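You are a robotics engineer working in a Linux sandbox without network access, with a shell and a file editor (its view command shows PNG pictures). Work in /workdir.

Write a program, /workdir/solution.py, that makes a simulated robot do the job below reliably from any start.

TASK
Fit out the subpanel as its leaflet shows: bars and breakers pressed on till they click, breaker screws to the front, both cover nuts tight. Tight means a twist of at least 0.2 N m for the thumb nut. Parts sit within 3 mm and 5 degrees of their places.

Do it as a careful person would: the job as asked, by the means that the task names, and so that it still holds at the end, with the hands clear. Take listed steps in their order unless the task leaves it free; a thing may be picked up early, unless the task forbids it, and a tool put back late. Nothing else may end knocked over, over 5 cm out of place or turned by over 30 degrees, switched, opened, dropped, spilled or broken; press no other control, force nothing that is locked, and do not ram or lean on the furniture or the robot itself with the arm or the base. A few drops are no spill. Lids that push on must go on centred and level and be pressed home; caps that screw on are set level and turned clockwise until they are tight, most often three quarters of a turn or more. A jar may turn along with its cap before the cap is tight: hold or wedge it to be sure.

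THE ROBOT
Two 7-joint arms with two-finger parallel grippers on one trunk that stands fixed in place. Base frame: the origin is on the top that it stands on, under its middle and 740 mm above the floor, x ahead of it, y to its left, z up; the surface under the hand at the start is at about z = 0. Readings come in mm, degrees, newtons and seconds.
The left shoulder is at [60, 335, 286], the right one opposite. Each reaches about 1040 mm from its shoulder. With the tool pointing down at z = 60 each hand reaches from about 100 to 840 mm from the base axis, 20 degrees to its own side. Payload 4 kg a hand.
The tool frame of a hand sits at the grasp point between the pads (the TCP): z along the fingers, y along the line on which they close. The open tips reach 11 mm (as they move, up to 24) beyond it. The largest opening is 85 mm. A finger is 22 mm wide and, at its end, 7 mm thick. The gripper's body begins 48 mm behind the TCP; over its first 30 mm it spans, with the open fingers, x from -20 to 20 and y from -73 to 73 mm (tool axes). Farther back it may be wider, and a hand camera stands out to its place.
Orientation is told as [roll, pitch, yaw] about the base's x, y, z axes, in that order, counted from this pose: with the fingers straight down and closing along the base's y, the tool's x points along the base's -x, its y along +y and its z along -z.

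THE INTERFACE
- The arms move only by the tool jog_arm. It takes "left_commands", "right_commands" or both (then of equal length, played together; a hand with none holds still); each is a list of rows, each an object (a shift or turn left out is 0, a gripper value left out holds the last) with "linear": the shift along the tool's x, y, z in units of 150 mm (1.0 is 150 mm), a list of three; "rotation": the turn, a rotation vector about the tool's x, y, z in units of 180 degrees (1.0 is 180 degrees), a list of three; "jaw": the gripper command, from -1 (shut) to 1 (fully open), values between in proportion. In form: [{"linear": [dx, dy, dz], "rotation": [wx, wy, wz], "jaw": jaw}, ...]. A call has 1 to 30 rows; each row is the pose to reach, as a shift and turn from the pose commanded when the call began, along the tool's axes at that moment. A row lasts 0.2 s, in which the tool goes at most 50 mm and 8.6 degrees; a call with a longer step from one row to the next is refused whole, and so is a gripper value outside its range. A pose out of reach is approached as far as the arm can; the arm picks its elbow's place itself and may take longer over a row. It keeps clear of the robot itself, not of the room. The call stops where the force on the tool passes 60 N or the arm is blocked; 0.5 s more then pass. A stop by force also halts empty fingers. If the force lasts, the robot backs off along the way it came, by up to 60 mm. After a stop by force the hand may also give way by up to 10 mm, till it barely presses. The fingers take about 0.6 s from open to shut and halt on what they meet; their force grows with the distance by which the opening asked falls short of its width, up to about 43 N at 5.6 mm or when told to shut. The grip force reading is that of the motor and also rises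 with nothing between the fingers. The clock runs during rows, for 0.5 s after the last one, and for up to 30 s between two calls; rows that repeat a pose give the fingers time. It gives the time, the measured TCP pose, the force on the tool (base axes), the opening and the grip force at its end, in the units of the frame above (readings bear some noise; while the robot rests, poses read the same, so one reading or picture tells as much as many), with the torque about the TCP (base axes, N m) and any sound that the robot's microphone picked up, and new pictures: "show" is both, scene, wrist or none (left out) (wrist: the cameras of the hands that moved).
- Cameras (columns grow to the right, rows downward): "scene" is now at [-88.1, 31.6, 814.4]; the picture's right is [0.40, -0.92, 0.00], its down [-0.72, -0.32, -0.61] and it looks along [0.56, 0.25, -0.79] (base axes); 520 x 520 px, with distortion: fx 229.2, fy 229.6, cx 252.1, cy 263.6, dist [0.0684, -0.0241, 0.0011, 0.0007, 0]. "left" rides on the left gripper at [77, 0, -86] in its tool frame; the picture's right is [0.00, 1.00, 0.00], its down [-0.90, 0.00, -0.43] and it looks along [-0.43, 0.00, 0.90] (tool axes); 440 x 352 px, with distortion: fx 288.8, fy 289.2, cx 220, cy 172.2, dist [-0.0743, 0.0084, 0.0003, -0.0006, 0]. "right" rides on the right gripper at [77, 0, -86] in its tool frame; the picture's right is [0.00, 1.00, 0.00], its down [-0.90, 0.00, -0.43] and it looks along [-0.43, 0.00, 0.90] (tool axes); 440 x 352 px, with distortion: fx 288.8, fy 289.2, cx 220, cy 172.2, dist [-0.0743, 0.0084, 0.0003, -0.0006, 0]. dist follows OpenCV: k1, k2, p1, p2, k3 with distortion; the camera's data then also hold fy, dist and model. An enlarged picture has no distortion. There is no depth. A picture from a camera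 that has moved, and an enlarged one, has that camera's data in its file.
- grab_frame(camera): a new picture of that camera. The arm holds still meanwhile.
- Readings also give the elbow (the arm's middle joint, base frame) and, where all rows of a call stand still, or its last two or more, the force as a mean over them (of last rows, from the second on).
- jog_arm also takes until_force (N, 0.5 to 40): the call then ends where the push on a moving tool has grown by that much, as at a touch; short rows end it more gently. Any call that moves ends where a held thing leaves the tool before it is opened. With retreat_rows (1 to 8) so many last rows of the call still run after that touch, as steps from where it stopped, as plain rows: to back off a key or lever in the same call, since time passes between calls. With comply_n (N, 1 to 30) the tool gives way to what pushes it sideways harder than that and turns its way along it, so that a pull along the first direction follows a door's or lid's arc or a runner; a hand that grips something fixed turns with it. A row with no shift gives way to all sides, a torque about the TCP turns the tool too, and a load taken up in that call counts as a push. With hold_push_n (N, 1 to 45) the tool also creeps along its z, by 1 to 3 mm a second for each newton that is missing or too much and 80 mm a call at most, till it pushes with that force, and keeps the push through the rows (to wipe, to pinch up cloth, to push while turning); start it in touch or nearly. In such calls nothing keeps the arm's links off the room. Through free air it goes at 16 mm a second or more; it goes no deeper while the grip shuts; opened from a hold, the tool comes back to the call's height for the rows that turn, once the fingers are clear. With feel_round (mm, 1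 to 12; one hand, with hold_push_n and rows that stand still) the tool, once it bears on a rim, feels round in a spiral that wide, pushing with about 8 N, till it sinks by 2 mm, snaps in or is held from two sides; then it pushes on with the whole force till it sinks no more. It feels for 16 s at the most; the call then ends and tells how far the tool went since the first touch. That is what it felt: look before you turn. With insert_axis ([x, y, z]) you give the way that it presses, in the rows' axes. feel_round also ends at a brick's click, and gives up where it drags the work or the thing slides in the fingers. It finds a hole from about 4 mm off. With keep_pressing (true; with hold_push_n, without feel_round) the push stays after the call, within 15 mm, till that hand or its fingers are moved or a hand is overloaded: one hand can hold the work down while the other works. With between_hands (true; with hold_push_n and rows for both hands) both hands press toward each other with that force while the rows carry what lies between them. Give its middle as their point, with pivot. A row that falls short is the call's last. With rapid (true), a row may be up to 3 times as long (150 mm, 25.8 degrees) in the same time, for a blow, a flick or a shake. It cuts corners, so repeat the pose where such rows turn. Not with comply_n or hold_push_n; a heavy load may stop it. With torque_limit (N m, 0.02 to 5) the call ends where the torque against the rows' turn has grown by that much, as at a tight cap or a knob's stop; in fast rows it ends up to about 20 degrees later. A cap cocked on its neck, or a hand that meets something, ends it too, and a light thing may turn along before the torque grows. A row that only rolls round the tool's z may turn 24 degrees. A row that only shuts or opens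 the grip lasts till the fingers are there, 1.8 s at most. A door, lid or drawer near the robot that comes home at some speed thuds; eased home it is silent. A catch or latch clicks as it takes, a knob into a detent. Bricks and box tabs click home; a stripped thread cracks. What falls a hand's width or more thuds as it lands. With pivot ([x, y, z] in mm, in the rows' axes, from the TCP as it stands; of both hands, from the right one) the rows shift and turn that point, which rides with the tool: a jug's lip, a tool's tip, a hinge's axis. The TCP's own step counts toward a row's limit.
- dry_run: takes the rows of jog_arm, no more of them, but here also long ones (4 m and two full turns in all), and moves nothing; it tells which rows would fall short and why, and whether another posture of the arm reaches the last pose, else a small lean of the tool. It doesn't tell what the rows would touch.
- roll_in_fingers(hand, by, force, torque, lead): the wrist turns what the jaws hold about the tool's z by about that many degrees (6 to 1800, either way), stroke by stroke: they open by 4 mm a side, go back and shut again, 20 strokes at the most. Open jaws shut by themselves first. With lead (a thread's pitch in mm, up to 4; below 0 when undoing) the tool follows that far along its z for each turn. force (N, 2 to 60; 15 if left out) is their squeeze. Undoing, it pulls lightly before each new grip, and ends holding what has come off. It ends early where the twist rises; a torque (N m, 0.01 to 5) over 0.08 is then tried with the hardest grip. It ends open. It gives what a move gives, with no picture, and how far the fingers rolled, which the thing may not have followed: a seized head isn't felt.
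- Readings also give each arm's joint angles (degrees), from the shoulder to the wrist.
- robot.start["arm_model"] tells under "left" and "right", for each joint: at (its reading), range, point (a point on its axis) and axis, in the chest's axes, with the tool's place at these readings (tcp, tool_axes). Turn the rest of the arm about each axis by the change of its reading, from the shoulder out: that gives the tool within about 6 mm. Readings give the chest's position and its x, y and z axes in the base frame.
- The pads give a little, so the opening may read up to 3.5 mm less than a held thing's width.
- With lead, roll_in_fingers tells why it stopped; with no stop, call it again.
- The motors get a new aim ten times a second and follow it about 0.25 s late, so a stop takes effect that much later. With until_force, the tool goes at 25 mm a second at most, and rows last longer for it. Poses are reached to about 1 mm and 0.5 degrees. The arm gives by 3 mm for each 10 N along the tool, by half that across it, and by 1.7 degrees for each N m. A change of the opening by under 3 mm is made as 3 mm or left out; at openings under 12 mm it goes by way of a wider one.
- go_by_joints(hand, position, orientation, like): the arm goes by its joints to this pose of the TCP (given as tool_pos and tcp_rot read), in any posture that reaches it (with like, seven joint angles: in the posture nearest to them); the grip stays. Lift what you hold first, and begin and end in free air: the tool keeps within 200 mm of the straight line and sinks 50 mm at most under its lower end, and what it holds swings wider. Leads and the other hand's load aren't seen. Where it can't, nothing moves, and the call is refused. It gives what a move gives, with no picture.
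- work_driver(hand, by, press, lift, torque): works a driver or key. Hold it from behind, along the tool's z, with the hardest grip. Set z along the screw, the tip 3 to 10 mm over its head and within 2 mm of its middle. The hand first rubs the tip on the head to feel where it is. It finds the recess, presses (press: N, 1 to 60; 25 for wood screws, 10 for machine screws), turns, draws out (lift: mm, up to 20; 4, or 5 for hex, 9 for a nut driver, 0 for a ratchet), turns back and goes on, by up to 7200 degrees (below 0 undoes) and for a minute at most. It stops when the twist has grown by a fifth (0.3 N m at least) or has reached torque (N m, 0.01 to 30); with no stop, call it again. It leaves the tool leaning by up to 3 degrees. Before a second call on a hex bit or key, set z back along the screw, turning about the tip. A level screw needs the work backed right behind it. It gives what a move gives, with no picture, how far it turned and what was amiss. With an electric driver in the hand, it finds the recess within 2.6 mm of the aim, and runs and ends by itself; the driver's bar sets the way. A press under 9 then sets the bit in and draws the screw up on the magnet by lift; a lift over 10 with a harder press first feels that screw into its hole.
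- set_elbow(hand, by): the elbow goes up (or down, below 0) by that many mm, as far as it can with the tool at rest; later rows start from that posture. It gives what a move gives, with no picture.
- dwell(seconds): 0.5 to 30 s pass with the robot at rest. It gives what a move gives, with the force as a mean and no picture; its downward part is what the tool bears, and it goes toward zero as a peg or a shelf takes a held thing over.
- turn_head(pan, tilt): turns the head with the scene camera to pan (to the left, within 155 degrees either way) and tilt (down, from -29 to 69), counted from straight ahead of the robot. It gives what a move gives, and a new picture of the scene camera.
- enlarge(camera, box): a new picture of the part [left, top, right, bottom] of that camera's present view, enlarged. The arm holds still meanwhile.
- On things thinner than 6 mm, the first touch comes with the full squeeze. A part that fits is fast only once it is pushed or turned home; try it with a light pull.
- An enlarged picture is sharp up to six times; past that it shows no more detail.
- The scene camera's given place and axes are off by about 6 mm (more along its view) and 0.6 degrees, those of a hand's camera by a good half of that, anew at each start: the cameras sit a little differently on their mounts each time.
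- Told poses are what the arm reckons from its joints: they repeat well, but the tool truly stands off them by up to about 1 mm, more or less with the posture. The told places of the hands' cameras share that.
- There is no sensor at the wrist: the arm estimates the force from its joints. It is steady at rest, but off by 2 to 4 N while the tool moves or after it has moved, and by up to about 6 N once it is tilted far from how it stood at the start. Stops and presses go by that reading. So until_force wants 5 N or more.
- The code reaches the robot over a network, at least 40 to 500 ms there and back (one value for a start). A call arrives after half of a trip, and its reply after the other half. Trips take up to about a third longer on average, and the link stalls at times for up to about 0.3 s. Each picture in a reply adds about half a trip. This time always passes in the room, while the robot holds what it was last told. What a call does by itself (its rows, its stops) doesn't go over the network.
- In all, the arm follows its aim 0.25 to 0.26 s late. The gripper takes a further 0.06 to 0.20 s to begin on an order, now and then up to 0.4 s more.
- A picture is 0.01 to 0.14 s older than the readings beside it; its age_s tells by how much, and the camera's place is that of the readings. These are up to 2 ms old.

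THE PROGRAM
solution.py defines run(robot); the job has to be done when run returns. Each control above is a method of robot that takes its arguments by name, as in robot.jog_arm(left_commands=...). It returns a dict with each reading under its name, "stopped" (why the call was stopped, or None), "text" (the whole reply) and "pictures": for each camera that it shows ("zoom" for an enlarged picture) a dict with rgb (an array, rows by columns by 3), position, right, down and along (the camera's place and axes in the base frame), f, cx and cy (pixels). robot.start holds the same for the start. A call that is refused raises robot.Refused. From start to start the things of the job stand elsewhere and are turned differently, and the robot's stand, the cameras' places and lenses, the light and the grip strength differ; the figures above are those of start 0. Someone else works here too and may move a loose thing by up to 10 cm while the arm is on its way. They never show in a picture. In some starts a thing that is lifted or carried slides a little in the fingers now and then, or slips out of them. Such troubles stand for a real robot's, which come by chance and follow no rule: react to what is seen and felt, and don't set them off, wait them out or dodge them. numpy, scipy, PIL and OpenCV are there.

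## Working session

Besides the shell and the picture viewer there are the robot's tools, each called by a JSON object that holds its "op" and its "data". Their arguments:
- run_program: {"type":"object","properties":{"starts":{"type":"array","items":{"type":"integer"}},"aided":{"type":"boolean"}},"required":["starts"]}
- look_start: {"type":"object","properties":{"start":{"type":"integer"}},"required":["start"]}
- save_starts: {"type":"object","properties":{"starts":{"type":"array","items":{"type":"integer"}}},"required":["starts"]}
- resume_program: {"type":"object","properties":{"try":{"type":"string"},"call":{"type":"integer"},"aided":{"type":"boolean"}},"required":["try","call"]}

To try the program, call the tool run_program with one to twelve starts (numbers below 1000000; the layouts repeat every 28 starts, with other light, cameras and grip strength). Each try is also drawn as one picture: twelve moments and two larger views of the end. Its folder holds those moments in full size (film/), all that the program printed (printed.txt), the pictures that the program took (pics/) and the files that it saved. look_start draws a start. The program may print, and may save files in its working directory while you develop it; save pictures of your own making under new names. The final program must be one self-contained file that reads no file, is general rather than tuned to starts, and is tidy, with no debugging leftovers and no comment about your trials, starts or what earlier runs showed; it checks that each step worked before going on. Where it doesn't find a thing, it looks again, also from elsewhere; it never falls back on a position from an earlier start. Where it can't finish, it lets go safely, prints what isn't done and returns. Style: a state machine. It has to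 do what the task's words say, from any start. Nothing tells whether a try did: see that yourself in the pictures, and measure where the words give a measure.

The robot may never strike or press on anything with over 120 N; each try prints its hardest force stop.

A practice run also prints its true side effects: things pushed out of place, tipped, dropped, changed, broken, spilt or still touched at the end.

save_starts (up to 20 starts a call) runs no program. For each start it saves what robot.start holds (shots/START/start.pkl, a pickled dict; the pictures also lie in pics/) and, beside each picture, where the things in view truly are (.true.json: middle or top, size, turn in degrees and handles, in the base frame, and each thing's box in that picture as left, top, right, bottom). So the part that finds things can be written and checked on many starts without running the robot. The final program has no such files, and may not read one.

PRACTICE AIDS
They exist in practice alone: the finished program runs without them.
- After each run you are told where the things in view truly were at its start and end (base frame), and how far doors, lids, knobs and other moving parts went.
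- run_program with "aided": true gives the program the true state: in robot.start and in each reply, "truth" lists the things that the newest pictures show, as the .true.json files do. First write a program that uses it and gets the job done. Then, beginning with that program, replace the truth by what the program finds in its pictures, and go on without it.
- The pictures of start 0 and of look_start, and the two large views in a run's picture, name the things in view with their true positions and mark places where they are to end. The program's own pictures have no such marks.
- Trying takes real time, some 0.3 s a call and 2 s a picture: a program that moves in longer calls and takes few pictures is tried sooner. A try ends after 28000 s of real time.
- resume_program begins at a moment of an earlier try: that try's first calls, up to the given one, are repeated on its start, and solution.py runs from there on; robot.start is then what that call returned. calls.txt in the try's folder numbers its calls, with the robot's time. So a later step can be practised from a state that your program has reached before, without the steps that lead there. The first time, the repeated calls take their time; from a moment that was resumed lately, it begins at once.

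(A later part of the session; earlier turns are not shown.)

```bash
cd /workdir; ls; ls dev; wc -l dev/p*.py dev/d1.py
```

```text
__pycache__
dev
pics
runs
shots
solution.py
start0
tmp
build.sh
cal1.py
d1.py
df2.py
dimfit.py
e1.py
e2.py
e3.py
e4.py
e5.py
e6.py
geo.py
ins.py
lib.py
mm.py
off.py
p1.py
p2.py
p3.py
p4.py
p5.py
p6.py
shapes_p.py
sub.py
t1.py
t10.py
t11.py
t12.py
t13.py
t14.py
t15.py
t16.py
t17.py
t18.py
t2.py
t3.py
t4.py
t5.py
t6.py
t7.py
t8.py
t9.py
tri.py
vis.py
x1.py
x2.py
x3.py
x4.py
x5.py
xlib.py
  252 dev/p1.py
  152 dev/p2.py
  225 dev/p3.py
  161 dev/p4.py
  375 dev/p5.py
  361 dev/p6.py
   86 dev/d1.py
 1612 total
```

```bash
cd /workdir; cat dev/p1.py
```

```text
from collections import Counter, namedtuple
from functools import lru_cache
from itertools import chain, compress, islice, product
from types import SimpleNamespace

import cv2
import numpy as np
from scipy.optimize import least_squares
from scipy.spatial.transform import Rotation


# ---------------------------------------------------------------- poses (4 x 4, mm)

def pose(at=(0, 0, 0), turn=(0, 0, 0)):
    """Pose from a place and a rotation vector in degrees, or a rotation matrix."""
    T = np.eye(4)
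    turn = np.asarray(turn, float)
    T[:3, :3] = turn if turn.ndim == 2 else cv2.Rodrigues(np.radians(turn))[0]
    T[:3, 3] = at
    return T


def flat(x, y, yaw, z=0.0):
    return pose((x, y, z), (0, 0, yaw))


def inv(T):
    return pose(-T[:3, :3].T @ T[:3, 3], T[:3, :3].T)


def apply(T, points):
    return np.asarray(points, float) @ T[:3, :3].T + T[:3, 3]


def turn_of(T):
    return np.degrees(Rotation.from_matrix(T[:3, :3]).as_rotvec())


def yaw_of(T):
    return np.degrees(np.arctan2(T[1, 0], T[0, 0]))


def unit(v):
    return v / (np.linalg.norm(v, axis=-1, keepdims=True) + 1e-12)


def wrap(angle, period=360.0):
    return (angle + period / 2) % period - period / 2


# ---------------------------------------------------------------- shapes

UNKNOWN = (np.nan,) * 3
TABLE = (120, 120, 125)
SIDE_LIGHT = (0.14, 0.04, 0)  # how much lighter a face looks for being turned toward the lamps


class Shape:
    """A rigid thing made of coloured blocks and upright cylinders, with points along their edges."""

    def __init__(self, shading=0.36, matt=1.0):
        """shading: how much darker its sides look; matt: how far its lightness can be trusted beside its hue."""
        self.shading, self.weights = shading, np.array([matt, 1, 1], np.float32)
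        self.low, self.high = np.zeros((0, 3)), np.zeros((0, 3))
        self.colour, self.round = np.zeros((0, 3)), np.zeros(0, bool)
        self.points, self.along = np.zeros((0, 3)), np.zeros((0, 3))

    def _solid(self, low, high, colour, is_round):
        self.low, self.high = np.vstack([self.low, low]), np.vstack([self.high, high])
        self.colour, self.round = np.vstack([self.colour, colour]), np.append(self.round, is_round)

    def _edge(self, points, along):
        self.points = np.vstack([self.points, points])
        self.along = np.vstack([self.along, np.broadcast_to(along, points.shape)])

    def block(self, xs, ys, zs, colour, step=2.5, edges='all'):
        """edges: 'all', 'top' or None, for those that are tracked."""
        span = np.array([sorted(xs), sorted(ys), sorted(zs)], float)
        self._solid(span[:, 0], span[:, 1], colour, False)
        for axis in {'all': (0, 1, 2), 'top': (0, 1), None: ()}[edges]:
            count = int(round((span[axis, 1] - span[axis, 0]) / step))
            a, b = [k for k in range(3) if k != axis]
            for i, j in ((0, 1), (1, 1), (0, 0), (1, 0))[:2 if edges == 'top' else 4]:
                points = np.zeros((count, 3))
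                points[:, axis] = np.interp(np.arange(count) + 0.5, (0, max(count, 1)), span[axis])
                points[:, a], points[:, b] = span[a, i], span[b, j]
                self._edge(points, np.eye(3)[axis])

    def label(self, xs, ys, z, colour, step=2.5):
        self.block(xs, ys, (z - 0.02, z), colour, step, 'top')

    def disc(self, x, y, radius, zs, colour, count=16):
        self._solid((x - radius, y - radius, zs[0]), (x + radius, y + radius, zs[1]), colour, True)
        a = np.arange(count) * 2 * np.pi / max(count, 1)
        self._edge(np.c_[x + radius * np.cos(a), y + radius * np.sin(a), 0 * a + zs[1]],
                   np.c_[-np.sin(a), np.cos(a), 0 * a])

    def corners(self, margin=0):
        return np.array(list(product(*zip(self.low.min(0) - margin, self.high.max(0) + margin))))

    def cast(self, origin, rays):
        """Distance, colour and surface normal where rays from one origin first meet the shape."""
        rays = np.where(np.abs(rays) < 1e-9, 1e-9, rays)
        a, b = (self.low - origin) / rays[:, None], (self.high - origin) / rays[:, None]
        enter, leave = np.minimum(a, b), np.maximum(a, b)
        if self.round.any():
            off = origin[:2] - (self.low + self.high)[self.round, :2] / 2
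            radius = (self.high - self.low)[self.round, 0] / 2
            square = (rays[:, :2] ** 2).sum(1)[:, None]
            mid = -(rays[:, :2] @ off.T) / square
            half = mid ** 2 - ((off ** 2).sum(1) - radius ** 2) / square
            half = np.where(half > 0, np.sqrt(np.abs(half)), -1.0)
            enter[:, self.round, :2] = (mid - half)[..., None]
            leave[:, self.round, :2] = (mid + half)[..., None]
        near = enter.max(2)
        near[(near > leave.min(2)) | (near < 0)] = np.inf
        rows, first = np.arange(len(rays)), near.argmin(1)
        normal = -np.eye(3)[enter[rows, first].argmax(1)] * np.sign(rays)
        return near[rows, first], self.colour[first], normal


def cast(things, origin, rays):
    """Distance and expected colour along rays into a scene of (shape, pose) pairs on the table."""
    distance = np.where(rays[:, 2] < -1e-3, -origin[2] / np.minimum(rays[:, 2], -1e-3), 1e4)
    colour = np.tile(np.array(TABLE, float), (len(rays), 1))
    for shape, T in things:
        start, local = apply(inv(T), origin), rays @ T[:3, :3]
        a, b = ((corner - start) / (local + 1e-12) for corner in (shape.low.min(0), shape.high.max(0)))
        near = np.flatnonzero(np.minimum(a, b).max(1) <= np.maximum(a, b).min(1) + 1e-6)
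        if len(near):
            d, c, n = shape.cast(start, local[near])
            hit = d < distance[near]
            distance[near[hit]] = d[hit]
            n = n[hit] @ T[:3, :3].T
            colour[near[hit]] = c[hit] * (1 - shape.shading * np.clip(1 - n[:, 2], 0, 1) + n @ SIDE_LIGHT)[:, None]
    return distance, colour * daylight(things, origin + rays * distance[:, None])[:, None]


def daylight(things, points):
    """The share of the light that reaches points beside the things that stand on the table."""
    share = np.ones(len(points))
    for shape, T in things:
        if T[2, 3] < 3 and T[2, 2] > 0.99:
            local, low, high = apply(inv(T), points), shape.low.min(0), shape.high.max(0)
            gap = np.linalg.norm((local - local.clip(low, high))[:, :2], axis=1)
            height, half = np.maximum(high[2] - local[:, 2], 1e-6), (high - low)[:2].mean() / 2
            share *= 1 - 0.27 * (gap > 0.01) * (1 - gap / np.hypot(gap, height)) * half / np.hypot(gap + 8, half)
    return share


# ---------------------------------------------------------------- pictures

class View:
    """A picture without distortion, and the pose of the camera that took it."""

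    def __init__(self, picture, mount, hand, grey=None):
        self.hand = hand
        self.focal, self.centre = picture['f'], np.array([picture['cx'], picture['cy']]) - 0.5
        rgb = picture['rgb']
        if picture.get('dist') is not None:
            K = np.array([[self.focal, 0, self.centre[0]], [0, picture['fy'], self.centre[1]], [0, 0, 1]])
            square = K.copy()
            square[1, 1] = self.focal
            rgb = cv2.undistort(rgb, K, np.asarray(picture['dist'], float), None, square)
        self.rgb = rgb.astype(np.float32)
        self.size = np.array(rgb.shape[1::-1])
        u, _, vt = np.linalg.svd(np.array([picture['right'], picture['down'], picture['along']]).T)
        self.told = pose(picture['position'], u @ vt)
        self.set_mount(mount)
        self.grey = np.median(self.rgb[:rgb.shape[0] * 2 // 3:4, ::4].reshape(-1, 3), 0) if grey is None else grey

    def set_mount(self, mount):
        self.pose = self.told @ mount
        self.origin = self.pose[:3, 3]

    def project(self, points):
        local = (np.asarray(points, float) - self.origin) @ self.pose[:3, :3]
        return self.centre + self.focal * local[..., :2] / np.maximum(local[..., 2:], 1e-3)

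    def rays(self, pixels):
        xy = (np.asarray(pixels, float) - self.centre) / self.focal
        return unit(np.concatenate([xy, np.ones_like(xy[..., :1])], -1) @ self.pose[:3, :3].T)

    def on_level(self, pixels, z):
        rays = self.rays(pixels)
        return self.origin + rays * (z - self.origin[2]) / rays[..., 2:]

    def shows(self, pixels, margin=2):
        return ((pixels > margin) & (pixels < self.size - 1 - margin)).all(-1)

    def sample(self, pixels):
        grid = pixels.reshape(len(pixels), -1, 2).astype(np.float32)
        colours = cv2.remap(self.rgb, grid, None, cv2.INTER_LINEAR, borderMode=cv2.BORDER_REPLICATE)
        return colours.reshape(pixels.shape[:-1] + (3,))

    def laid_flat(self, grid, cell):
        """The picture's features at a grid of points, blank where the hand hides them."""
        pixels = self.project(grid)
        blur = 0.4 * cell * self.focal / max(self.origin[2] - grid[0, 0, 2], 50)
        image = features(cv2.GaussianBlur(self.rgb, (0, 0), blur), self.grey)
        for shape, T in self.hand:
            for low, high in zip(shape.low, shape.high):
                outline = self.project(apply(T, list(product(*zip(low, high))))).clip(-3000, 3000)
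                cv2.fillConvexPoly(image, cv2.convexHull(outline.astype(np.int32)), (0, 0, 0))
        return cv2.remap(image, pixels.astype(np.float32), None, cv2.INTER_LINEAR)


class Edges:
    """The edge points of a shape that a view should show, each with the step in colour expected across it."""

    def __init__(self, view, shape, T, others):
        points = apply(T, shape.points)
        pixels = view.project(points)
        index = np.flatnonzero(view.shows(pixels, 4))
        points, pixels = points[index], pixels[index]
        along = view.project(points + 0.1 * shape.along[index] @ T[:3, :3].T) - pixels
        across = unit(along)[:, ::-1] * (1, -1)
        distance = np.linalg.norm(points - view.origin, axis=1)
        scale = view.focal / np.maximum((points - view.origin) @ view.pose[:3, 2], 1.0)
        aside = across * np.maximum(0.6 * scale, 1.2)[:, None]
        d, c = cast([(shape, T)] + others, view.origin, view.rays(np.vstack([pixels, pixels - aside, pixels + aside])))
        d, (_, before, after) = d[:len(index)], c.reshape(3, -1, 3)
        step = np.nan_to_num(after - before)
        step -= (1 - shape.weights[0]) * step.mean(1, keepdims=True)
        keep = (d > distance - 0.5) & (np.linalg.norm(step, axis=1) > 14)
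        keep &= np.linalg.norm(along, axis=1) > 0.025 * scale
        self.view, self.index = view, index[keep]
        self.points = shape.points[self.index]
        self.across, self.scale, self.step = across[keep], scale[keep], unit(step[keep])

    def find(self, T, reach):
        """Looks for each edge within reach (mm) of where the pose puts it."""
        pixels = self.view.project(apply(T, self.points))
        half = int(np.clip(reach * np.median(self.scale), 2, 40)) + 2
        offsets = np.arange(-half, half + 1)
        line = pixels[:, None] + offsets[:, None] * self.across[:, None]
        along = (self.across[:, ::-1] * (1, -1) * np.clip(0.3 * self.scale, 0.5, 1.5)[:, None])[:, None]
        profile = sum(self.view.sample(line + k * along) for k in (-2, -1, 0, 1, 2)) / 5
        profile = (profile * self.step[:, None]).sum(2)
        slope = cv2.GaussianBlur(np.gradient(profile, axis=1), (5, 1), 0.9)
        peak = (slope[:, 1:-1] >= slope[:, :-2]) & (slope[:, 1:-1] > slope[:, 2:]) & self.view.shows(line[:, 1:-1], 1)
        near = np.exp(-0.5 * (offsets[1:-1] / half) ** 2 * 2.5)
        rows, best = np.arange(len(pixels)), (np.sqrt(np.abs(slope[:, 1:-1])) * (slope[:, 1:-1] > 0) * peak * near).argmax(1) + 1
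        a, b, c = slope[rows, best - 1], slope[rows, best], slope[rows, best + 1]
        shift = offsets[best] + np.clip(0.5 * (a - c) / np.minimum(a - 2 * b + c, -1e-6), -1, 1)
        self.found = pixels + shift[:, None] * self.across
        self.weight = np.clip((b - 1.5) / 8, 0, 1) * peak[rows, best - 1]

    def misses(self, T, points=None):
        """How far (mm) each edge was found from where the pose puts it."""
        pixels = self.view.project(apply(T, self.points if points is None else points))
        return ((pixels - self.found) * self.across).sum(1) / self.scale
```

```bash
cd /workdir; cat dev/p2.py
```

```text
# ---------------------------------------------------------------- the kit
# Frames of the box and of the parts in it: x toward slot 1, y to the front, z up from the foot.

BLACK, WHITE, BRASS, RAIL = (81, 82, 87), (215, 215, 218), (176, 152, 92), (88, 88, 88)
CAPS = {'main': (101, 101, 102), 'red': (190, 90, 93), 'yellow': (203, 186, 92), 'white': (205, 205, 208),
        'blue': (78, 117, 182), 'blank': (168, 173, 186)}
SLOTS = ['main', 'main', 'red', 'red', 'yellow', 'yellow', 'white', 'blue', 'white',
         'yellow', 'blue', 'blue', 'yellow', 'blank']
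PITCH = 19.05
RIM = 56.0


def slot_x(index):
    return (6.5 - index) * PITCH


def box_shape():
    s, wall = Shape(0.5), (170, 182, 195)
    s.block((-165, 165), (-90, 90), (0, 4.4), (140, 150, 162), edges=None)
    s.block((-165, 165), (-90, -87.4), (0, RIM), wall, 6)
    s.block((-165, 165), (87.4, 90), (0, 28), wall, 6, 'top')
    for xs in ((-165, -123.2), (-96.8, -13.2), (13.2, 96.8), (123.2, 165)):
        s.block(xs, (87.4, 90), (28, RIM), wall, 3)
    for side in (-1, 1):
        s.block((side * 165, side * 162.4), (-90, 90), (0, RIM), wall, 6)
        s.disc(side * 147, 45, 4.5, (0, RIM), (190, 198, 210), 0)
        s.disc(side * 147, 45, 2.0, (0, 69.4), (235, 238, 245), 10)
        s.label((side * 36.9, side * 93.1), (45.9, 60.1), 4.45, WHITE, 3)
        for x in (23, 107):
            s.disc(side * x, 53, 7.0, (0, 22), (105, 107, 108), 16)
            s.disc(side * x, 53, 1.75, (0, 31), (125, 127, 128), 0)
    s.block((-137.9, 137.9), (-64.4, 20.5), (0, 14.4), RAIL, edges=None)
    s.block((-137.9, 137.9), (16.25, 20.5), (0, 21.7), RAIL, edges=None)
    s.block((-137.9, 137.9), (-64.4, -60.25), (0, 21.7), RAIL, edges=None)
    s.label((-133.6, 133.6), (-30.15, 0.15), 14.5, WHITE, 4)
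    s.label((-134.2, 134.2), (-54.1, -32), 14.5, (215, 145, 100), 4)
    for index, name in enumerate(SLOTS):
        x = slot_x(index)
        if name != 'white':
            s.label((x - 8.45, x + 8.45), (-15.7, -1.2), 14.55, (62, 64, 72) if name == 'main' else CAPS[name], 4)
        s.block((x - 0.85, x + 0.85), (-51.7, -34.3), (14.5, 24), (215, 145, 100), edges=None)
    return s


def breaker_shape(name, poles):
    s, extra = Shape(), PITCH / 2 * (poles - 1)
    s.block((-9.1 - extra, 9.1 + extra), (-37.45, 37.45), (0, 40.1), BLACK)
    s.block((-9.1 - extra, 9.1 + extra), (-21.95, 21.95), (40.1, 58), CAPS[name], 2)
    s.label((-7.85 - extra, 7.85 + extra), (6.4, 19.6), 58.05, WHITE, 2)
    for x in set() if name == 'blank' else {-extra, extra}:
        s.label((x - 5, x + 5), (-19.05, 1), 58.05, BLACK, 2)
        s.block((x - 3.7, x + 3.7), (-8.8, -2.2), (58, 66.6), BLACK, 2)
        s.disc(x, 30.1, 4.1, (40.1, 40.6), BRASS, 12)
    if poles == 2:
        s.block((-extra, extra), (-8, -3), (62, 66), BLACK, edges=None)
    return s


def grommet_shape():
    s, rubber = Shape(0.55), (82, 82, 89)
    s.block((-12.5, 12.5), (-2.05, 2.05), (0, 27), rubber, 1.3)
    s.block((-15.5, 15.5), (-2.05, 2.05), (0, 0.1), (45, 45, 48), edges=None)
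    for side in (-1, 1):
        s.block((-15.95, 15.95), (side * 2.05, side * 6.45), (0, 27), rubber, 1.3)
    return s


def bar_shape(base, metal, matt):
    s = Shape(0.25, matt)
    s.block((-55.1, 55.1), (-7.6, 7.6), (0, 13.1), np.multiply(base, 0.8), 2)
    for side in (-1, 1):
        s.block((side * 47.9, side * 55.1), (-7.6, 7.6), (13, 13.15), base, edges=None)
    s.block((-47.9, 47.9), (-4.4, 4.4), (13.1, 22.1), metal, 1.5, 'top')
    for k in range(8):
        s.disc((k - 3.5) * 12, 0, 3.3, (22.1, 22.5), (180, 180, 188), 10)
    return s


def nut_shape():
    s = Shape(0.04, 0.15)
    s.disc(0, 0, 6, (0, 5), BRASS, 0)
    s.disc(0, 0, 12.6, (4.6, 4.9), BRASS, 40)
    s.disc(0, 0, 12.1, (4.6, 16), BRASS, 40)
    s.disc(0, 0, 3.0, (0, 16.05), (40, 30, 15), 20)
    return s


def cover_shape():
    s, paint = Shape(), (170, 180, 192)
    s.block((-166, 166), (1.8, 91), (0, 2.3), paint, 4, 'top')
    s.block((-166, 166), (-91, -45.8), (0, 2.3), paint, 4, 'top')
    for side in (-1, 1):
        s.block((side * 166, side * 135.4), (-45.8, 1.8), (0, 2.3), paint, 4, 'top')
        s.disc(side * 147, 45, 3.9, (0, 2.35), (90, 90, 95), 12)
    s.label((-132.6, 132.6), (-84.1, -51.7), 2.35, WHITE, 4)
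    s.label((30.2, 113.9), (42.4, 68.2), 2.35, (220, 180, 50), 3)
    s.disc(0, 28, 7, (0, 14), RAIL, 0)
    s.disc(0, 28, 10.75, (14, 23.5), RAIL, 24)
    return s


SHAPES = {
    'box': box_shape(), 'grommet': grommet_shape(), 'nut': nut_shape(), 'cover': cover_shape(),
    'neutral bar': bar_shape((190, 190, 193), (155, 157, 168), 1.0), 'ground bar': bar_shape((80, 128, 92), BRASS, 0.4),
    **{name: breaker_shape(name, 2 if name in ('main', 'red') else 1) for name in CAPS}}
PERIOD = {'grommet': 180, 'neutral bar': 180, 'ground bar': 180, 'nut': 1}
FAMILY = {kind: 'breaker' if kind in CAPS else kind.split()[-1] for kind in SHAPES}
SIBLINGS = [('yellow', 'white', 'blue', 'blank'), ('main', 'red'), ('neutral bar', 'ground bar')]


def leaflet():
    """The parts in the leaflet's order, each with its seat in the box."""
    steps = [('grommet', flat(x, 88.7, 0, 28)) for x in (110, 0, -110)]
    steps += [('neutral bar', flat(65, 53, 0, 22)), ('ground bar', flat(-65, 53, 0, 22))]
    steps += [(SLOTS[int(index)], flat(slot_x(index), -22, 0, 14.4)) for index in (0.5, 2.5, *range(4, 14))]
    return steps + [('cover', flat(0, 0, 0, RIM))] + [('nut', flat(x, 45, 0, RIM + 2.3)) for x in (147, -147)]


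def resting_poses(kind, fallen):
    """The ways a part can lie on the table: upright, and on its sides if it may have fallen."""
    sides = {'breaker': [(0, 90, 0), (0, -90, 0), (90, 0, 0), (-90, 0, 0)], 'grommet': [(90, 0, 0), (0, 90, 0)],
             'bar': [(90, 0, 0)], 'nut': [(90, 0, 0)], 'cover': []}[FAMILY[kind]]
    turns = [pose(turn=turn) for turn in [(0, 0, 0)] + sides * fallen]
    spans = [apply(turn, SHAPES[kind].corners()) for turn in turns]
    return [pose((*-span.mean(0)[:2], -span[:, 2].min())) @ turn for turn, span in zip(turns, spans)]


class Part:
    """A loose part, where and how well it was last seen, and the grasps on it that have failed."""

    def __init__(self, kind, T, score=1.0):
        self.kind, self.pose, self.score, self.failed = kind, T, score, []

    @property
    def shape(self):
        return SHAPES[self.kind]

    @property
    def slack(self):
        """How freely a fit may move it: one that stands or lies flat on the table stays so."""
        low = apply(self.pose, self.shape.corners())[:, 2].min()
        return ON_TABLE if abs(low) < 2.5 and np.abs(self.pose[2, :3]).max() > 0.998 else FREE

    @property
    def middle(self):
        return apply(self.pose, self.shape.corners().mean(0))

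    def core(self, size):
        """A cloud of points along its edges, shrunk toward its middle."""
        return (self.middle + size * (apply(self.pose, self.shape.points[::2]) - self.middle))[None]
```

```bash
cd /workdir; cat dev/p3.py; cat dev/p4.py
```

```text
# ---------------------------------------------------------------- finding and measuring

ON_TABLE = (20, 20, 0.6, 0.3, 0.3, 20)
FREE = (10, 10, 10, 4, 4, 4)
TABLE_LOW, TABLE_HIGH = (110, 50), (1090, 490)  # the left arm's part of the table
TABLE_X = np.arange(TABLE_LOW[0], TABLE_HIGH[0] + 40, 2.0)
Sighting = namedtuple('Sighting', 'kind pose score in_sight')


def fit(shape, T, views, others, slack, reaches=(4, 2.5, 1.5, 0.8, 0.6), frame=None):
    """Moves a pose till the shape's edges lie on those in the views.

    slack tells how far it may plausibly shift (mm) and turn (degrees) along the axes of frame.
    Returns the pose and the share of the expected edges that were found there.
    """
    frame = pose(T[:3, 3]) if frame is None else frame
    inner, stiffness, x = inv(frame) @ T, 1 / np.square(np.asarray(slack, float)), np.zeros(6)

    def moved(x):
        return frame @ pose(x[:3], x[3:]) @ inner

    edges, built = [], None
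    for reach in reaches:
        if built is None or np.abs(x - built).max() > 1.0:
            edges, built = [Edges(view, shape, moved(x), others + view.hand) for view in views], x
            edges = [e for e in edges if len(e.points) > 3]
            if sum(len(e.points) for e in edges) < 12:
                return T, 0.0
        for e in edges:
            e.find(moved(x), reach)
        miss, *nudged = (np.concatenate([e.misses(moved(x + d)) for e in edges])
                         for d in np.vstack([np.zeros(6), 0.01 * np.eye(6)]))
        slope, step = (np.array(nudged) - miss).T / 0.01, np.zeros(6)
        pixel = np.concatenate([1 / e.scale for e in edges])
        found = np.concatenate([e.weight for e in edges])
        for width in (1.0, 0.6, 0.4, 0.3, 0.3):
            width = np.maximum(reach * width, 0.5 * pixel)
            weight = found / (1 + ((miss + slope @ step) / width) ** 2) ** 2 / np.maximum(0.4, pixel) ** 2
            normal = slope.T @ (slope * weight[:, None]) + np.diag(stiffness)
            step = -np.linalg.solve(normal, slope.T @ (weight * miss) + stiffness * x)
        x = x + step
    return moved(x), float(np.mean((found > 0) & (np.abs(miss + slope @ step) < np.maximum(0.45, 0.8 * pixel))))


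def features(rgb, grey):
    """Lightness and two colour differences, on a log scale, against the table's grey."""
    r, g, b = np.moveaxis(np.log((rgb + 12.0) / (np.asarray(grey) + 12.0)), -1, 0)
    return np.stack([(r + g + b) / 3, 1.1 * (r - b), 1.6 * (g - (r + b) / 2)], -1).astype(np.float32)


def likeness(seen, wanted):
    """Correlation of two lists of features, blind to overall brightness."""
    seen, wanted = (f - (f[:, 0].mean(), 0, 0) for f in (seen, wanted))
    return float((seen * wanted).sum() / np.sqrt(((seen ** 2).sum() + 0.003 * len(seen)) * (wanted ** 2).sum() + 1e-9))


def appearance(view, shape, T, others):
    """How well the picture's colours match the shape at a pose, and the share of it that is in sight."""
    corners = view.project(apply(T, shape.corners()))
    low, high = corners.min(0), corners.max(0)
    pad = 0.08 * (high - low).min() + 2
    gap = np.sqrt((high - low + 2 * pad).prod() / 2500)
    pixels = np.stack(np.meshgrid(*(np.arange(a - pad, b + pad, gap) for a, b in zip(low, high))), -1)
    rays = view.rays(pixels.reshape(-1, 2))
    alone, _, _ = shape.cast(apply(inv(T), view.origin), rays @ T[:3, :3])
    distance, colour = cast([(shape, T)] + others + view.hand, view.origin, rays)
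    own = np.isfinite(alone).reshape(pixels.shape[:2])
    width = 2 * int(max(1, round(pad / gap))) + 1
    near = cv2.dilate(own.astype(np.uint8), np.ones((width, width), np.uint8)).ravel() > 0
    clear = view.shows(pixels).ravel() & np.isfinite(colour[:, 0]) & ~(np.isfinite(alone) & (distance < alone - 0.5))
    if (own.ravel() & clear).sum() < 30:
        return 0.0, 0.0
    seen = features(view.sample(pixels).reshape(-1, 3)[near & clear], view.grey)
    wanted = features(colour[near & clear], TABLE)
    return likeness(seen * shape.weights, wanted * shape.weights), float(clear[own.ravel()].mean())


def measure(view, kind, T, others, slack, **options):
    """Fits a part near a pose, and scores how well its edges and colours match there."""
    T, support = fit(SHAPES[kind], T, [view], others, slack, **options)
    match, in_sight = appearance(view, SHAPES[kind], T, others)
    return Sighting(kind, T, float(np.sqrt(support * max(match, 0))), in_sight)


def identify(view, kind, T, others, slack=ON_TABLE):
    """Measures a part, and tells it from its siblings and from itself turned end for end or shifted by a screw."""
    seen = measure(view, kind, T, others, slack)
    kinds = next((group for group in SIBLINGS if kind in group), (kind,))
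    changes = [(0, 0, 0)] + {'bar': [(12, 0, 0), (-12, 0, 0)], 'nut': [], 'grommet': []}.get(FAMILY[kind], [(0, 0, 180)])
    _, best, change = max((appearance(view, SHAPES[k], seen.pose @ flat(*change), others)[0], k, change)
                          for k in kinds for change in changes)
    return seen if best == kind and not any(change) else measure(view, best, seen.pose @ flat(*change), others, slack)


def peaks(places, score, yaws, apart):
    """The peaks of a map of scores, the highest first: score, place and yaw."""
    while score.max() > 0.35:
        best = np.unravel_index(score.argmax(), score.shape)
        yield score[best], places[best], yaws[best]
        score[np.linalg.norm(places - places[best], axis=2) < apart] = 0


class Pattern:
    """What a kind of thing, resting in one way, looks like in a picture laid flat at the level of its top."""

    def __init__(self, kind, rest=np.eye(4)):
        self.kind, self.shape, self.rest = kind, SHAPES[kind], rest
        corners = apply(rest, self.shape.corners())
        self.height, self.radius = corners[:, 2].max(), np.linalg.norm(corners[:, :2], axis=1).max()
        self.cell = float(np.clip(self.radius / 28, 1.5, 4.0))
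        self.level = self.height
        heights = self.draw(np.array([0, 0, 1e4]), 0, self.radius)[1]
        self.level = float(np.median(heights[heights > 0.1]))
        self.yaws = np.arange(0, PERIOD.get(kind, 360), np.clip(400 / self.radius, 3, 15))
        self.tops = {}

    def draw(self, eye, yaw, radius):
        line = np.arange(-int(radius / self.cell) - 2, int(radius / self.cell) + 3) * self.cell
        x, y = np.meshgrid(line, line)
        rays = unit(np.c_[x.ravel(), y.ravel(), np.full(x.size, self.level)] - eye)
        distance, colour = cast([(self.shape, flat(0, 0, yaw) @ self.rest)], eye, rays)
        return colour.reshape(x.shape + (3,)), (eye[2] + distance * rays[:, 2]).reshape(x.shape)

    def template(self, yaw, eye=None):
        """Features and mask: of the top alone, or of all that an eye (placed against the thing) sees."""
        if eye is None and yaw in self.tops:
            return self.tops[yaw]
        lean = 0 if eye is None else self.level * np.hypot(*eye[:2]) / eye[2]
        colour, heights = self.draw(np.array([0, 0, 1e4]) if eye is None else eye, yaw, self.radius + lean)
        own = heights > (max(0.1, self.level - 11) if eye is None else 0.1)
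        mask = cv2.dilate(own.astype(np.uint8), np.ones((5, 5), np.uint8)).astype(np.float32)
        wanted = features(cv2.GaussianBlur(colour, (3, 3), 0.6), TABLE) * self.shape.weights
        wanted[..., 0] -= wanted[..., 0][mask > 0].mean()
        wanted *= mask[..., None]
        result = wanted / np.sqrt((wanted ** 2).sum() + 1e-9), mask
        if eye is None:
            self.tops[yaw] = result
        return result

    def scores(self, view, low, high, yaws, eye=None, known=None):
        """The best correlation and its yaw for each place between two corners, with known things taken out."""
        templates = [self.template(yaw, eye) for yaw in yaws]
        half = len(templates[0][1]) // 2
        x, y = np.meshgrid(*(a + self.cell * np.arange(-half, int((b - a) / self.cell) + half + 1)
                             for a, b in zip(low, high)))
        grid = np.dstack([x, y, np.full(x.shape, self.level)])
        seen = view.laid_flat(grid, self.cell)
        if known:
            distance, colour = cast(known, view.origin, unit(grid - view.origin).reshape(-1, 3))
            hidden = distance.reshape(x.shape) < np.linalg.norm(grid - view.origin, axis=2) + 2
            seen -= np.nan_to_num(features(colour, TABLE)).reshape(seen.shape)
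            seen[cv2.dilate(hidden.astype(np.uint8), np.ones((3, 3), np.uint8)) > 0] = 0
        seen *= self.shape.weights
        light, power = np.ascontiguousarray(seen[..., 0]), (seen ** 2).sum(2)
        stack = []
        for wanted, mask in templates:
            count = mask.sum()
            spread = (cv2.matchTemplate(power, mask, cv2.TM_CCORR)
                      - cv2.matchTemplate(light, mask, cv2.TM_CCORR) ** 2 / count)
            stack.append(cv2.matchTemplate(seen, wanted, cv2.TM_CCORR) / np.sqrt(np.abs(spread) + 0.006 * count))
        inner = (slice(half, -half),) * 2
        return np.dstack([x, y])[inner], np.max(stack, 0), np.asarray(yaws)[np.argmax(stack, 0)]

    def search(self, view, most, known=(), closed=(), possible=bool):
        """Likely poses on the table, each with its score, where no known or closed thing is in the way."""
        low, high = TABLE_LOW, TABLE_HIGH
        footprint = view.on_level(np.array([(0, 0), (1, 0), (0, 1), (1, 1)]) * view.size, self.level)[:, :2]
        if (view.rays(np.array([(0, 0), (1, 0), (0, 1), (1, 1)]) * view.size)[:, 2] < -0.1).all():
            low, high = np.maximum(low, footprint.min(0)), np.minimum(high, footprint.max(0))
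        if (np.subtract(high, low) < 2).any():
            return []
        places, score, yaws = self.scores(view, low, high, self.yaws)
        likely = score > 0.35
        tops = np.c_[places[likely], np.full(likely.sum(), self.level)] - view.origin
        score[likely] *= cast([*known, *closed], view.origin, unit(tops))[0] > np.linalg.norm(tops, axis=1) + 0.6 * self.level
        found, small = [], self.radius < 25
        for _, place, yaw in islice(peaks(places, score, yaws, max(20, 0.5 * self.radius)), most + 6 * small):
            turns, reach = (self.yaws, 24) if small else (yaw + np.array([-5.0, 0, 5, 175, 180, 185]), 15)
            near = peaks(*self.scores(view, place - reach, place + reach, turns, view.origin - (*place, 0), known), 4)
            guesses = ((close, flat(*at, turn) @ self.rest) for close, at, turn in islice(near, 12) if close > 0.4)
            found += islice(filter(possible, guesses), 1)
        return sorted(found, key=lambda guess: -guess[0])[:most + 3 * small]


@lru_cache(None)
def patterns(kind, fallen):
    return [Pattern(kind, rest) for rest in resting_poses(kind, fallen)]


def leaflet_foot(view, things):
    """For each x, how far left the large pale sheets that stand at the right side reach."""
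    x, y = np.meshgrid(TABLE_X, np.arange(-40, 130, 2.0))
    grid = np.dstack([x, y, 0 * x])
    light = view.laid_flat(grid, 2)[..., 0]
    rays = unit(grid - view.origin).reshape(-1, 3)
    hidden = cast(things, view.origin, rays)[0].reshape(x.shape) < np.linalg.norm(grid - view.origin, axis=2) - 0.5
    pale = (light > 0.14) & (cv2.dilate(hidden.astype(np.uint8), np.ones((7, 7), np.uint8)) == 0)
    pale = cv2.morphologyEx(pale.astype(np.uint8), cv2.MORPH_OPEN, np.ones((2, 9), np.uint8))
    sheets = np.zeros(x.shape, np.uint8)
    for contour in cv2.findContours(pale, cv2.RETR_EXTERNAL, cv2.CHAIN_APPROX_SIMPLE)[0]:
        if cv2.contourArea(cv2.convexHull(contour)) > 700:
            cv2.fillConvexPoly(sheets, cv2.convexHull(contour), 1)
    return np.where(sheets > 0, y, -1e3).max(0)


def calibrate(views, box):
    """The camera's true seat on the hand and the box's pose, from views of the box from several sides."""
    seen = []
    for view in views:
        T, support = fit(SHAPES['box'], box, [view], [], FREE, (9, 6, 4, 2.5, 1.5, 1, 0.7))
        if support > 0.45:
            seen.append((view.told, inv(view.pose) @ T))
    if len(seen) < 3:
        return None
    marks = np.array([(x, y, z) for x in (-100, 100) for y in (-100, 100) for z in (0, 200)], float)

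    def misses(x):
        mount, T = pose(x[:3], x[3:6]), box @ pose(x[6:9], x[9:])
        gaps = [(apply(told @ mount @ local, marks) - apply(T, marks)).ravel() / 0.8 for told, local in seen]
        return np.concatenate(gaps + [x[:3] / 4, x[3:6] / 0.5, [T[2, 3] / 0.7], T[2, :2] / 0.003])

    x = least_squares(misses, np.zeros(12), loss='soft_l1').x
    return pose(x[:3], x[3:6]), box @ pose(x[6:9], x[9:])


# ---------------------------------------------------------------- the arm

FINGERS_DOWN = np.diag([1.0, -1.0, -1.0])
SHOULDER = np.array([60.0, 335.0, 286.0])
FULL_OPENING = 85.0


def stance(spin, lean=(0, 0)):
    """Tool orientation: spun about the vertical from fingers down and camera ahead, then leant (degrees about x, y)."""
    return (pose(turn=(*lean, 0)) @ flat(0, 0, spin))[:3, :3] @ FINGERS_DOWN


def spin_and_lean(T):
    z = T[:3, 2]
    lean = unit(np.array([z[1], -z[0]])) * np.degrees(np.arccos(np.clip(-z[2], -1, 1)))
    return yaw_of(pose(turn=(*lean, 0))[:3, :3].T @ T[:3, :3] @ FINGERS_DOWN), lean


def bearing(T):
    return np.degrees(np.arctan2(T[1, 3] - SHOULDER[1], T[0, 3] - SHOULDER[0]))


def raised(T, by):
    return pose((0, 0, by)) @ T


def tip_of(opening):
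    """How far the finger tips reach beyond the TCP."""
    return 24.3 - 0.94 * (57.15 - np.sqrt(57.15 ** 2 - (opening / 2 - 4.9) ** 2))


def finger_shape(opening):
    """What the fingers hide from the hand's camera."""
    s, tip, half = Shape(), tip_of(opening), opening / 2
    for side in (-1, 1):
        s.block((-12.5, 12.5), (side * (half - 1.5), side * (half + 9)), (tip - 40, tip + 1.5), UNKNOWN, edges=None)
        s.block((-10, 10), (side * half, side * (half + 15)), (tip - 40, tip - 5), UNKNOWN, edges=None)
        s.block((-20, 20), (side * (half - 1.5), side * (half + 35)), (tip - 75, tip - 35), UNKNOWN, edges=None)
    return s


class Trouble(Exception):
    """A step went wrong in a way that a fresh attempt may mend."""


class Arm:
    """The left arm with its gripper and camera."""

    def __init__(self, robot):
        self.robot, self.clicks, self.grey = robot, 0, None
        self.note(robot.dwell(seconds=0.5))
        self.aim = self.tool
        self.lens = robot.grab_frame(camera='left')['pictures']['left']
        self.mount = np.eye(4)
        self.seat = inv(self.tool) @ View(self.lens, self.mount, []).told

    @staticmethod
    def told_pose(reply, hand):
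        turn = Rotation.from_euler('xyz', reply[hand + '_tcp_rot'], degrees=True).as_matrix()
        return pose(reply[hand + '_tool_pos'], turn @ np.diag([-1.0, 1.0, -1.0]))

    def note(self, reply):
        self.reply, self.tool = reply, self.told_pose(reply, 'left')
        self.opening, self.force = reply['left_width'], np.array(reply['left_force'], float)
        self.clicks += any(line.startswith('heard') and ('snap' in line or 'click' in line)
                           for line in reply['text'].splitlines())

    def call(self, name, **arguments):
        """Gives an order; returns why it was stopped, or None."""
        self.note(getattr(self.robot, name)(**arguments))
        if self.reply['stopped']:
            self.aim = self.tool
        return self.reply['stopped']

    def jog(self, poses, opening=None, touch=None):
        """Plays poses as rows; tells whether a touch of so many newtons ended them."""
        for first in range(0, len(poses), 30):
            rows, back = [], inv(self.aim)
            for T in poses[first:first + 30]:
                rows.append({'linear': list((back @ T)[:3, 3] / 150), 'rotation': list(turn_of(back @ T) / 180)})
                if opening is not None:
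                    rows[-1]['jaw'] = float(np.clip(2 * opening / FULL_OPENING - 1, -1, 1))
            start, self.aim = self.aim, T
            try:
                stopped = self.call('jog_arm', left_commands=rows, **({'until_force': touch} if touch else {}))
            except self.robot.Refused as refusal:
                self.aim = start
                raise Trouble(f'a move was refused: {refusal}') from refusal
            if stopped and not (touch and 'as was asked' in stopped):
                raise Trouble(stopped)
            if stopped:
                return True
        return False

    @staticmethod
    def line(start, end, step):
        """Poses along a straight line; the tool spins the way that the wrist allows."""
        (spin0, lean0), (spin1, lean1) = spin_and_lean(start), spin_and_lean(end)
        spin0, spin1 = (bearing(T) + wrap(spin - bearing(T)) for T, spin in ((start, spin0), (end, spin1)))
        turn = abs(spin1 - spin0) + np.linalg.norm(lean1 - lean0)
        count = int(max(np.linalg.norm(end[:3, 3] - start[:3, 3]) / step, turn / 8)) + 1
        return [pose(start[:3, 3] + k * (end - start)[:3, 3], stance(spin0 + k * (spin1 - spin0), lean0 + k * (lean1 - lean0)))
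                for k in np.arange(1, count + 1) / count]

    def go(self, *targets, step=45, opening=None, touch=None):
        poses = [T for start, end in zip((self.aim,) + targets, targets) for T in self.line(start, end, step)]
        return self.jog(poses + poses[-1:], opening, touch)

    def shift(self, by, step, touch=None):
        return self.go(pose(by) @ self.aim, step=step, touch=touch)

    def trim(self, target, point=(0, 0, 0), within=0.6):
        """Nudges the arm through free air till the measured tool, at one of its points, is where the target has it."""
        for _ in range(3):
            miss, turn = apply(target, point) - apply(self.tool, point), turn_of(target @ inv(self.tool))
            if np.linalg.norm(miss[:2]) < within and abs(miss[2]) < 1.2 and np.abs(turn).max() < 0.6:
                return
            pivot, turn = apply(self.aim, point), turn.clip(-2, 2) * (np.abs(turn) > 0.3)
            if self.jog([pose(pivot + 0.8 * miss.clip(-3, 3), 0.8 * turn) @ pose(-pivot) @ self.aim] * 2, touch=8):
                return

    def grip(self, opening):
        self.jog([self.aim] * 2, opening)

    def look(self, points=None):
        """A picture from the hand, enlarged round some points if they are given."""
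        size = np.array(self.lens['rgb'].shape[1::-1])
        low, high = 0 * size, size
        if points is not None:
            local = apply(inv(self.tool @ self.seat @ self.mount), points)
            xy = local[:, :2] / np.maximum(local[:, 2:], 20)
            xy = xy * (1 + self.lens['dist'][0] * np.minimum((xy ** 2).sum(1, keepdims=True), 1))
            pixels = xy * self.lens['f'] + (self.lens['cx'], self.lens['cy'])
            low, high = pixels.min(0).clip(0, size), pixels.max(0).clip(0, size)
        span = (size * np.clip(((high - low) / size).max(), 0.18, 1.0)).astype(int)
        corner = ((low + high - span) / 2).clip(0, size - span).astype(int)
        picture = self.robot.enlarge(camera='left', box=[int(v) for v in (*corner, *(corner + span))])['pictures']['zoom']
        view = View(picture, self.mount, [(finger_shape(self.opening), self.tool)], None if points is None else self.grey)
        self.grey = view.grey
        return view

    def gazing(self, point, distance, spin, tilt):
        """The tool's pose from which the camera looks at a point."""
        turn = stance(spin) @ pose(turn=(0, tilt, 0))[:3, :3]
        return pose(point - turn @ apply(self.seat, (0, 0, distance)), turn)

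    def park_right_arm(self):
        """Lifts the other hand and takes it out of the way."""
        for to in (None, (380, -330)):
            T = self.told_pose(self.reply, 'right')
            way = T[:3, :3].T @ (np.array([*(to or T[:2, 3]), 420]) - T[:3, 3])
            count = int(np.linalg.norm(way) / 40) + 1
            self.call('jog_arm', right_commands=[{'linear': list(way * (k + 1) / count / 150)} for k in range(count)])

    def unwind(self):
        """Rolls the wrist to the middle of its range."""
        angle = -self.reply['left_joint angles'][6]
        count = int(abs(angle) / 16) + 1
        self.jog([self.aim @ flat(0, 0, angle * (k + 1) / count) for k in range(count)])
```

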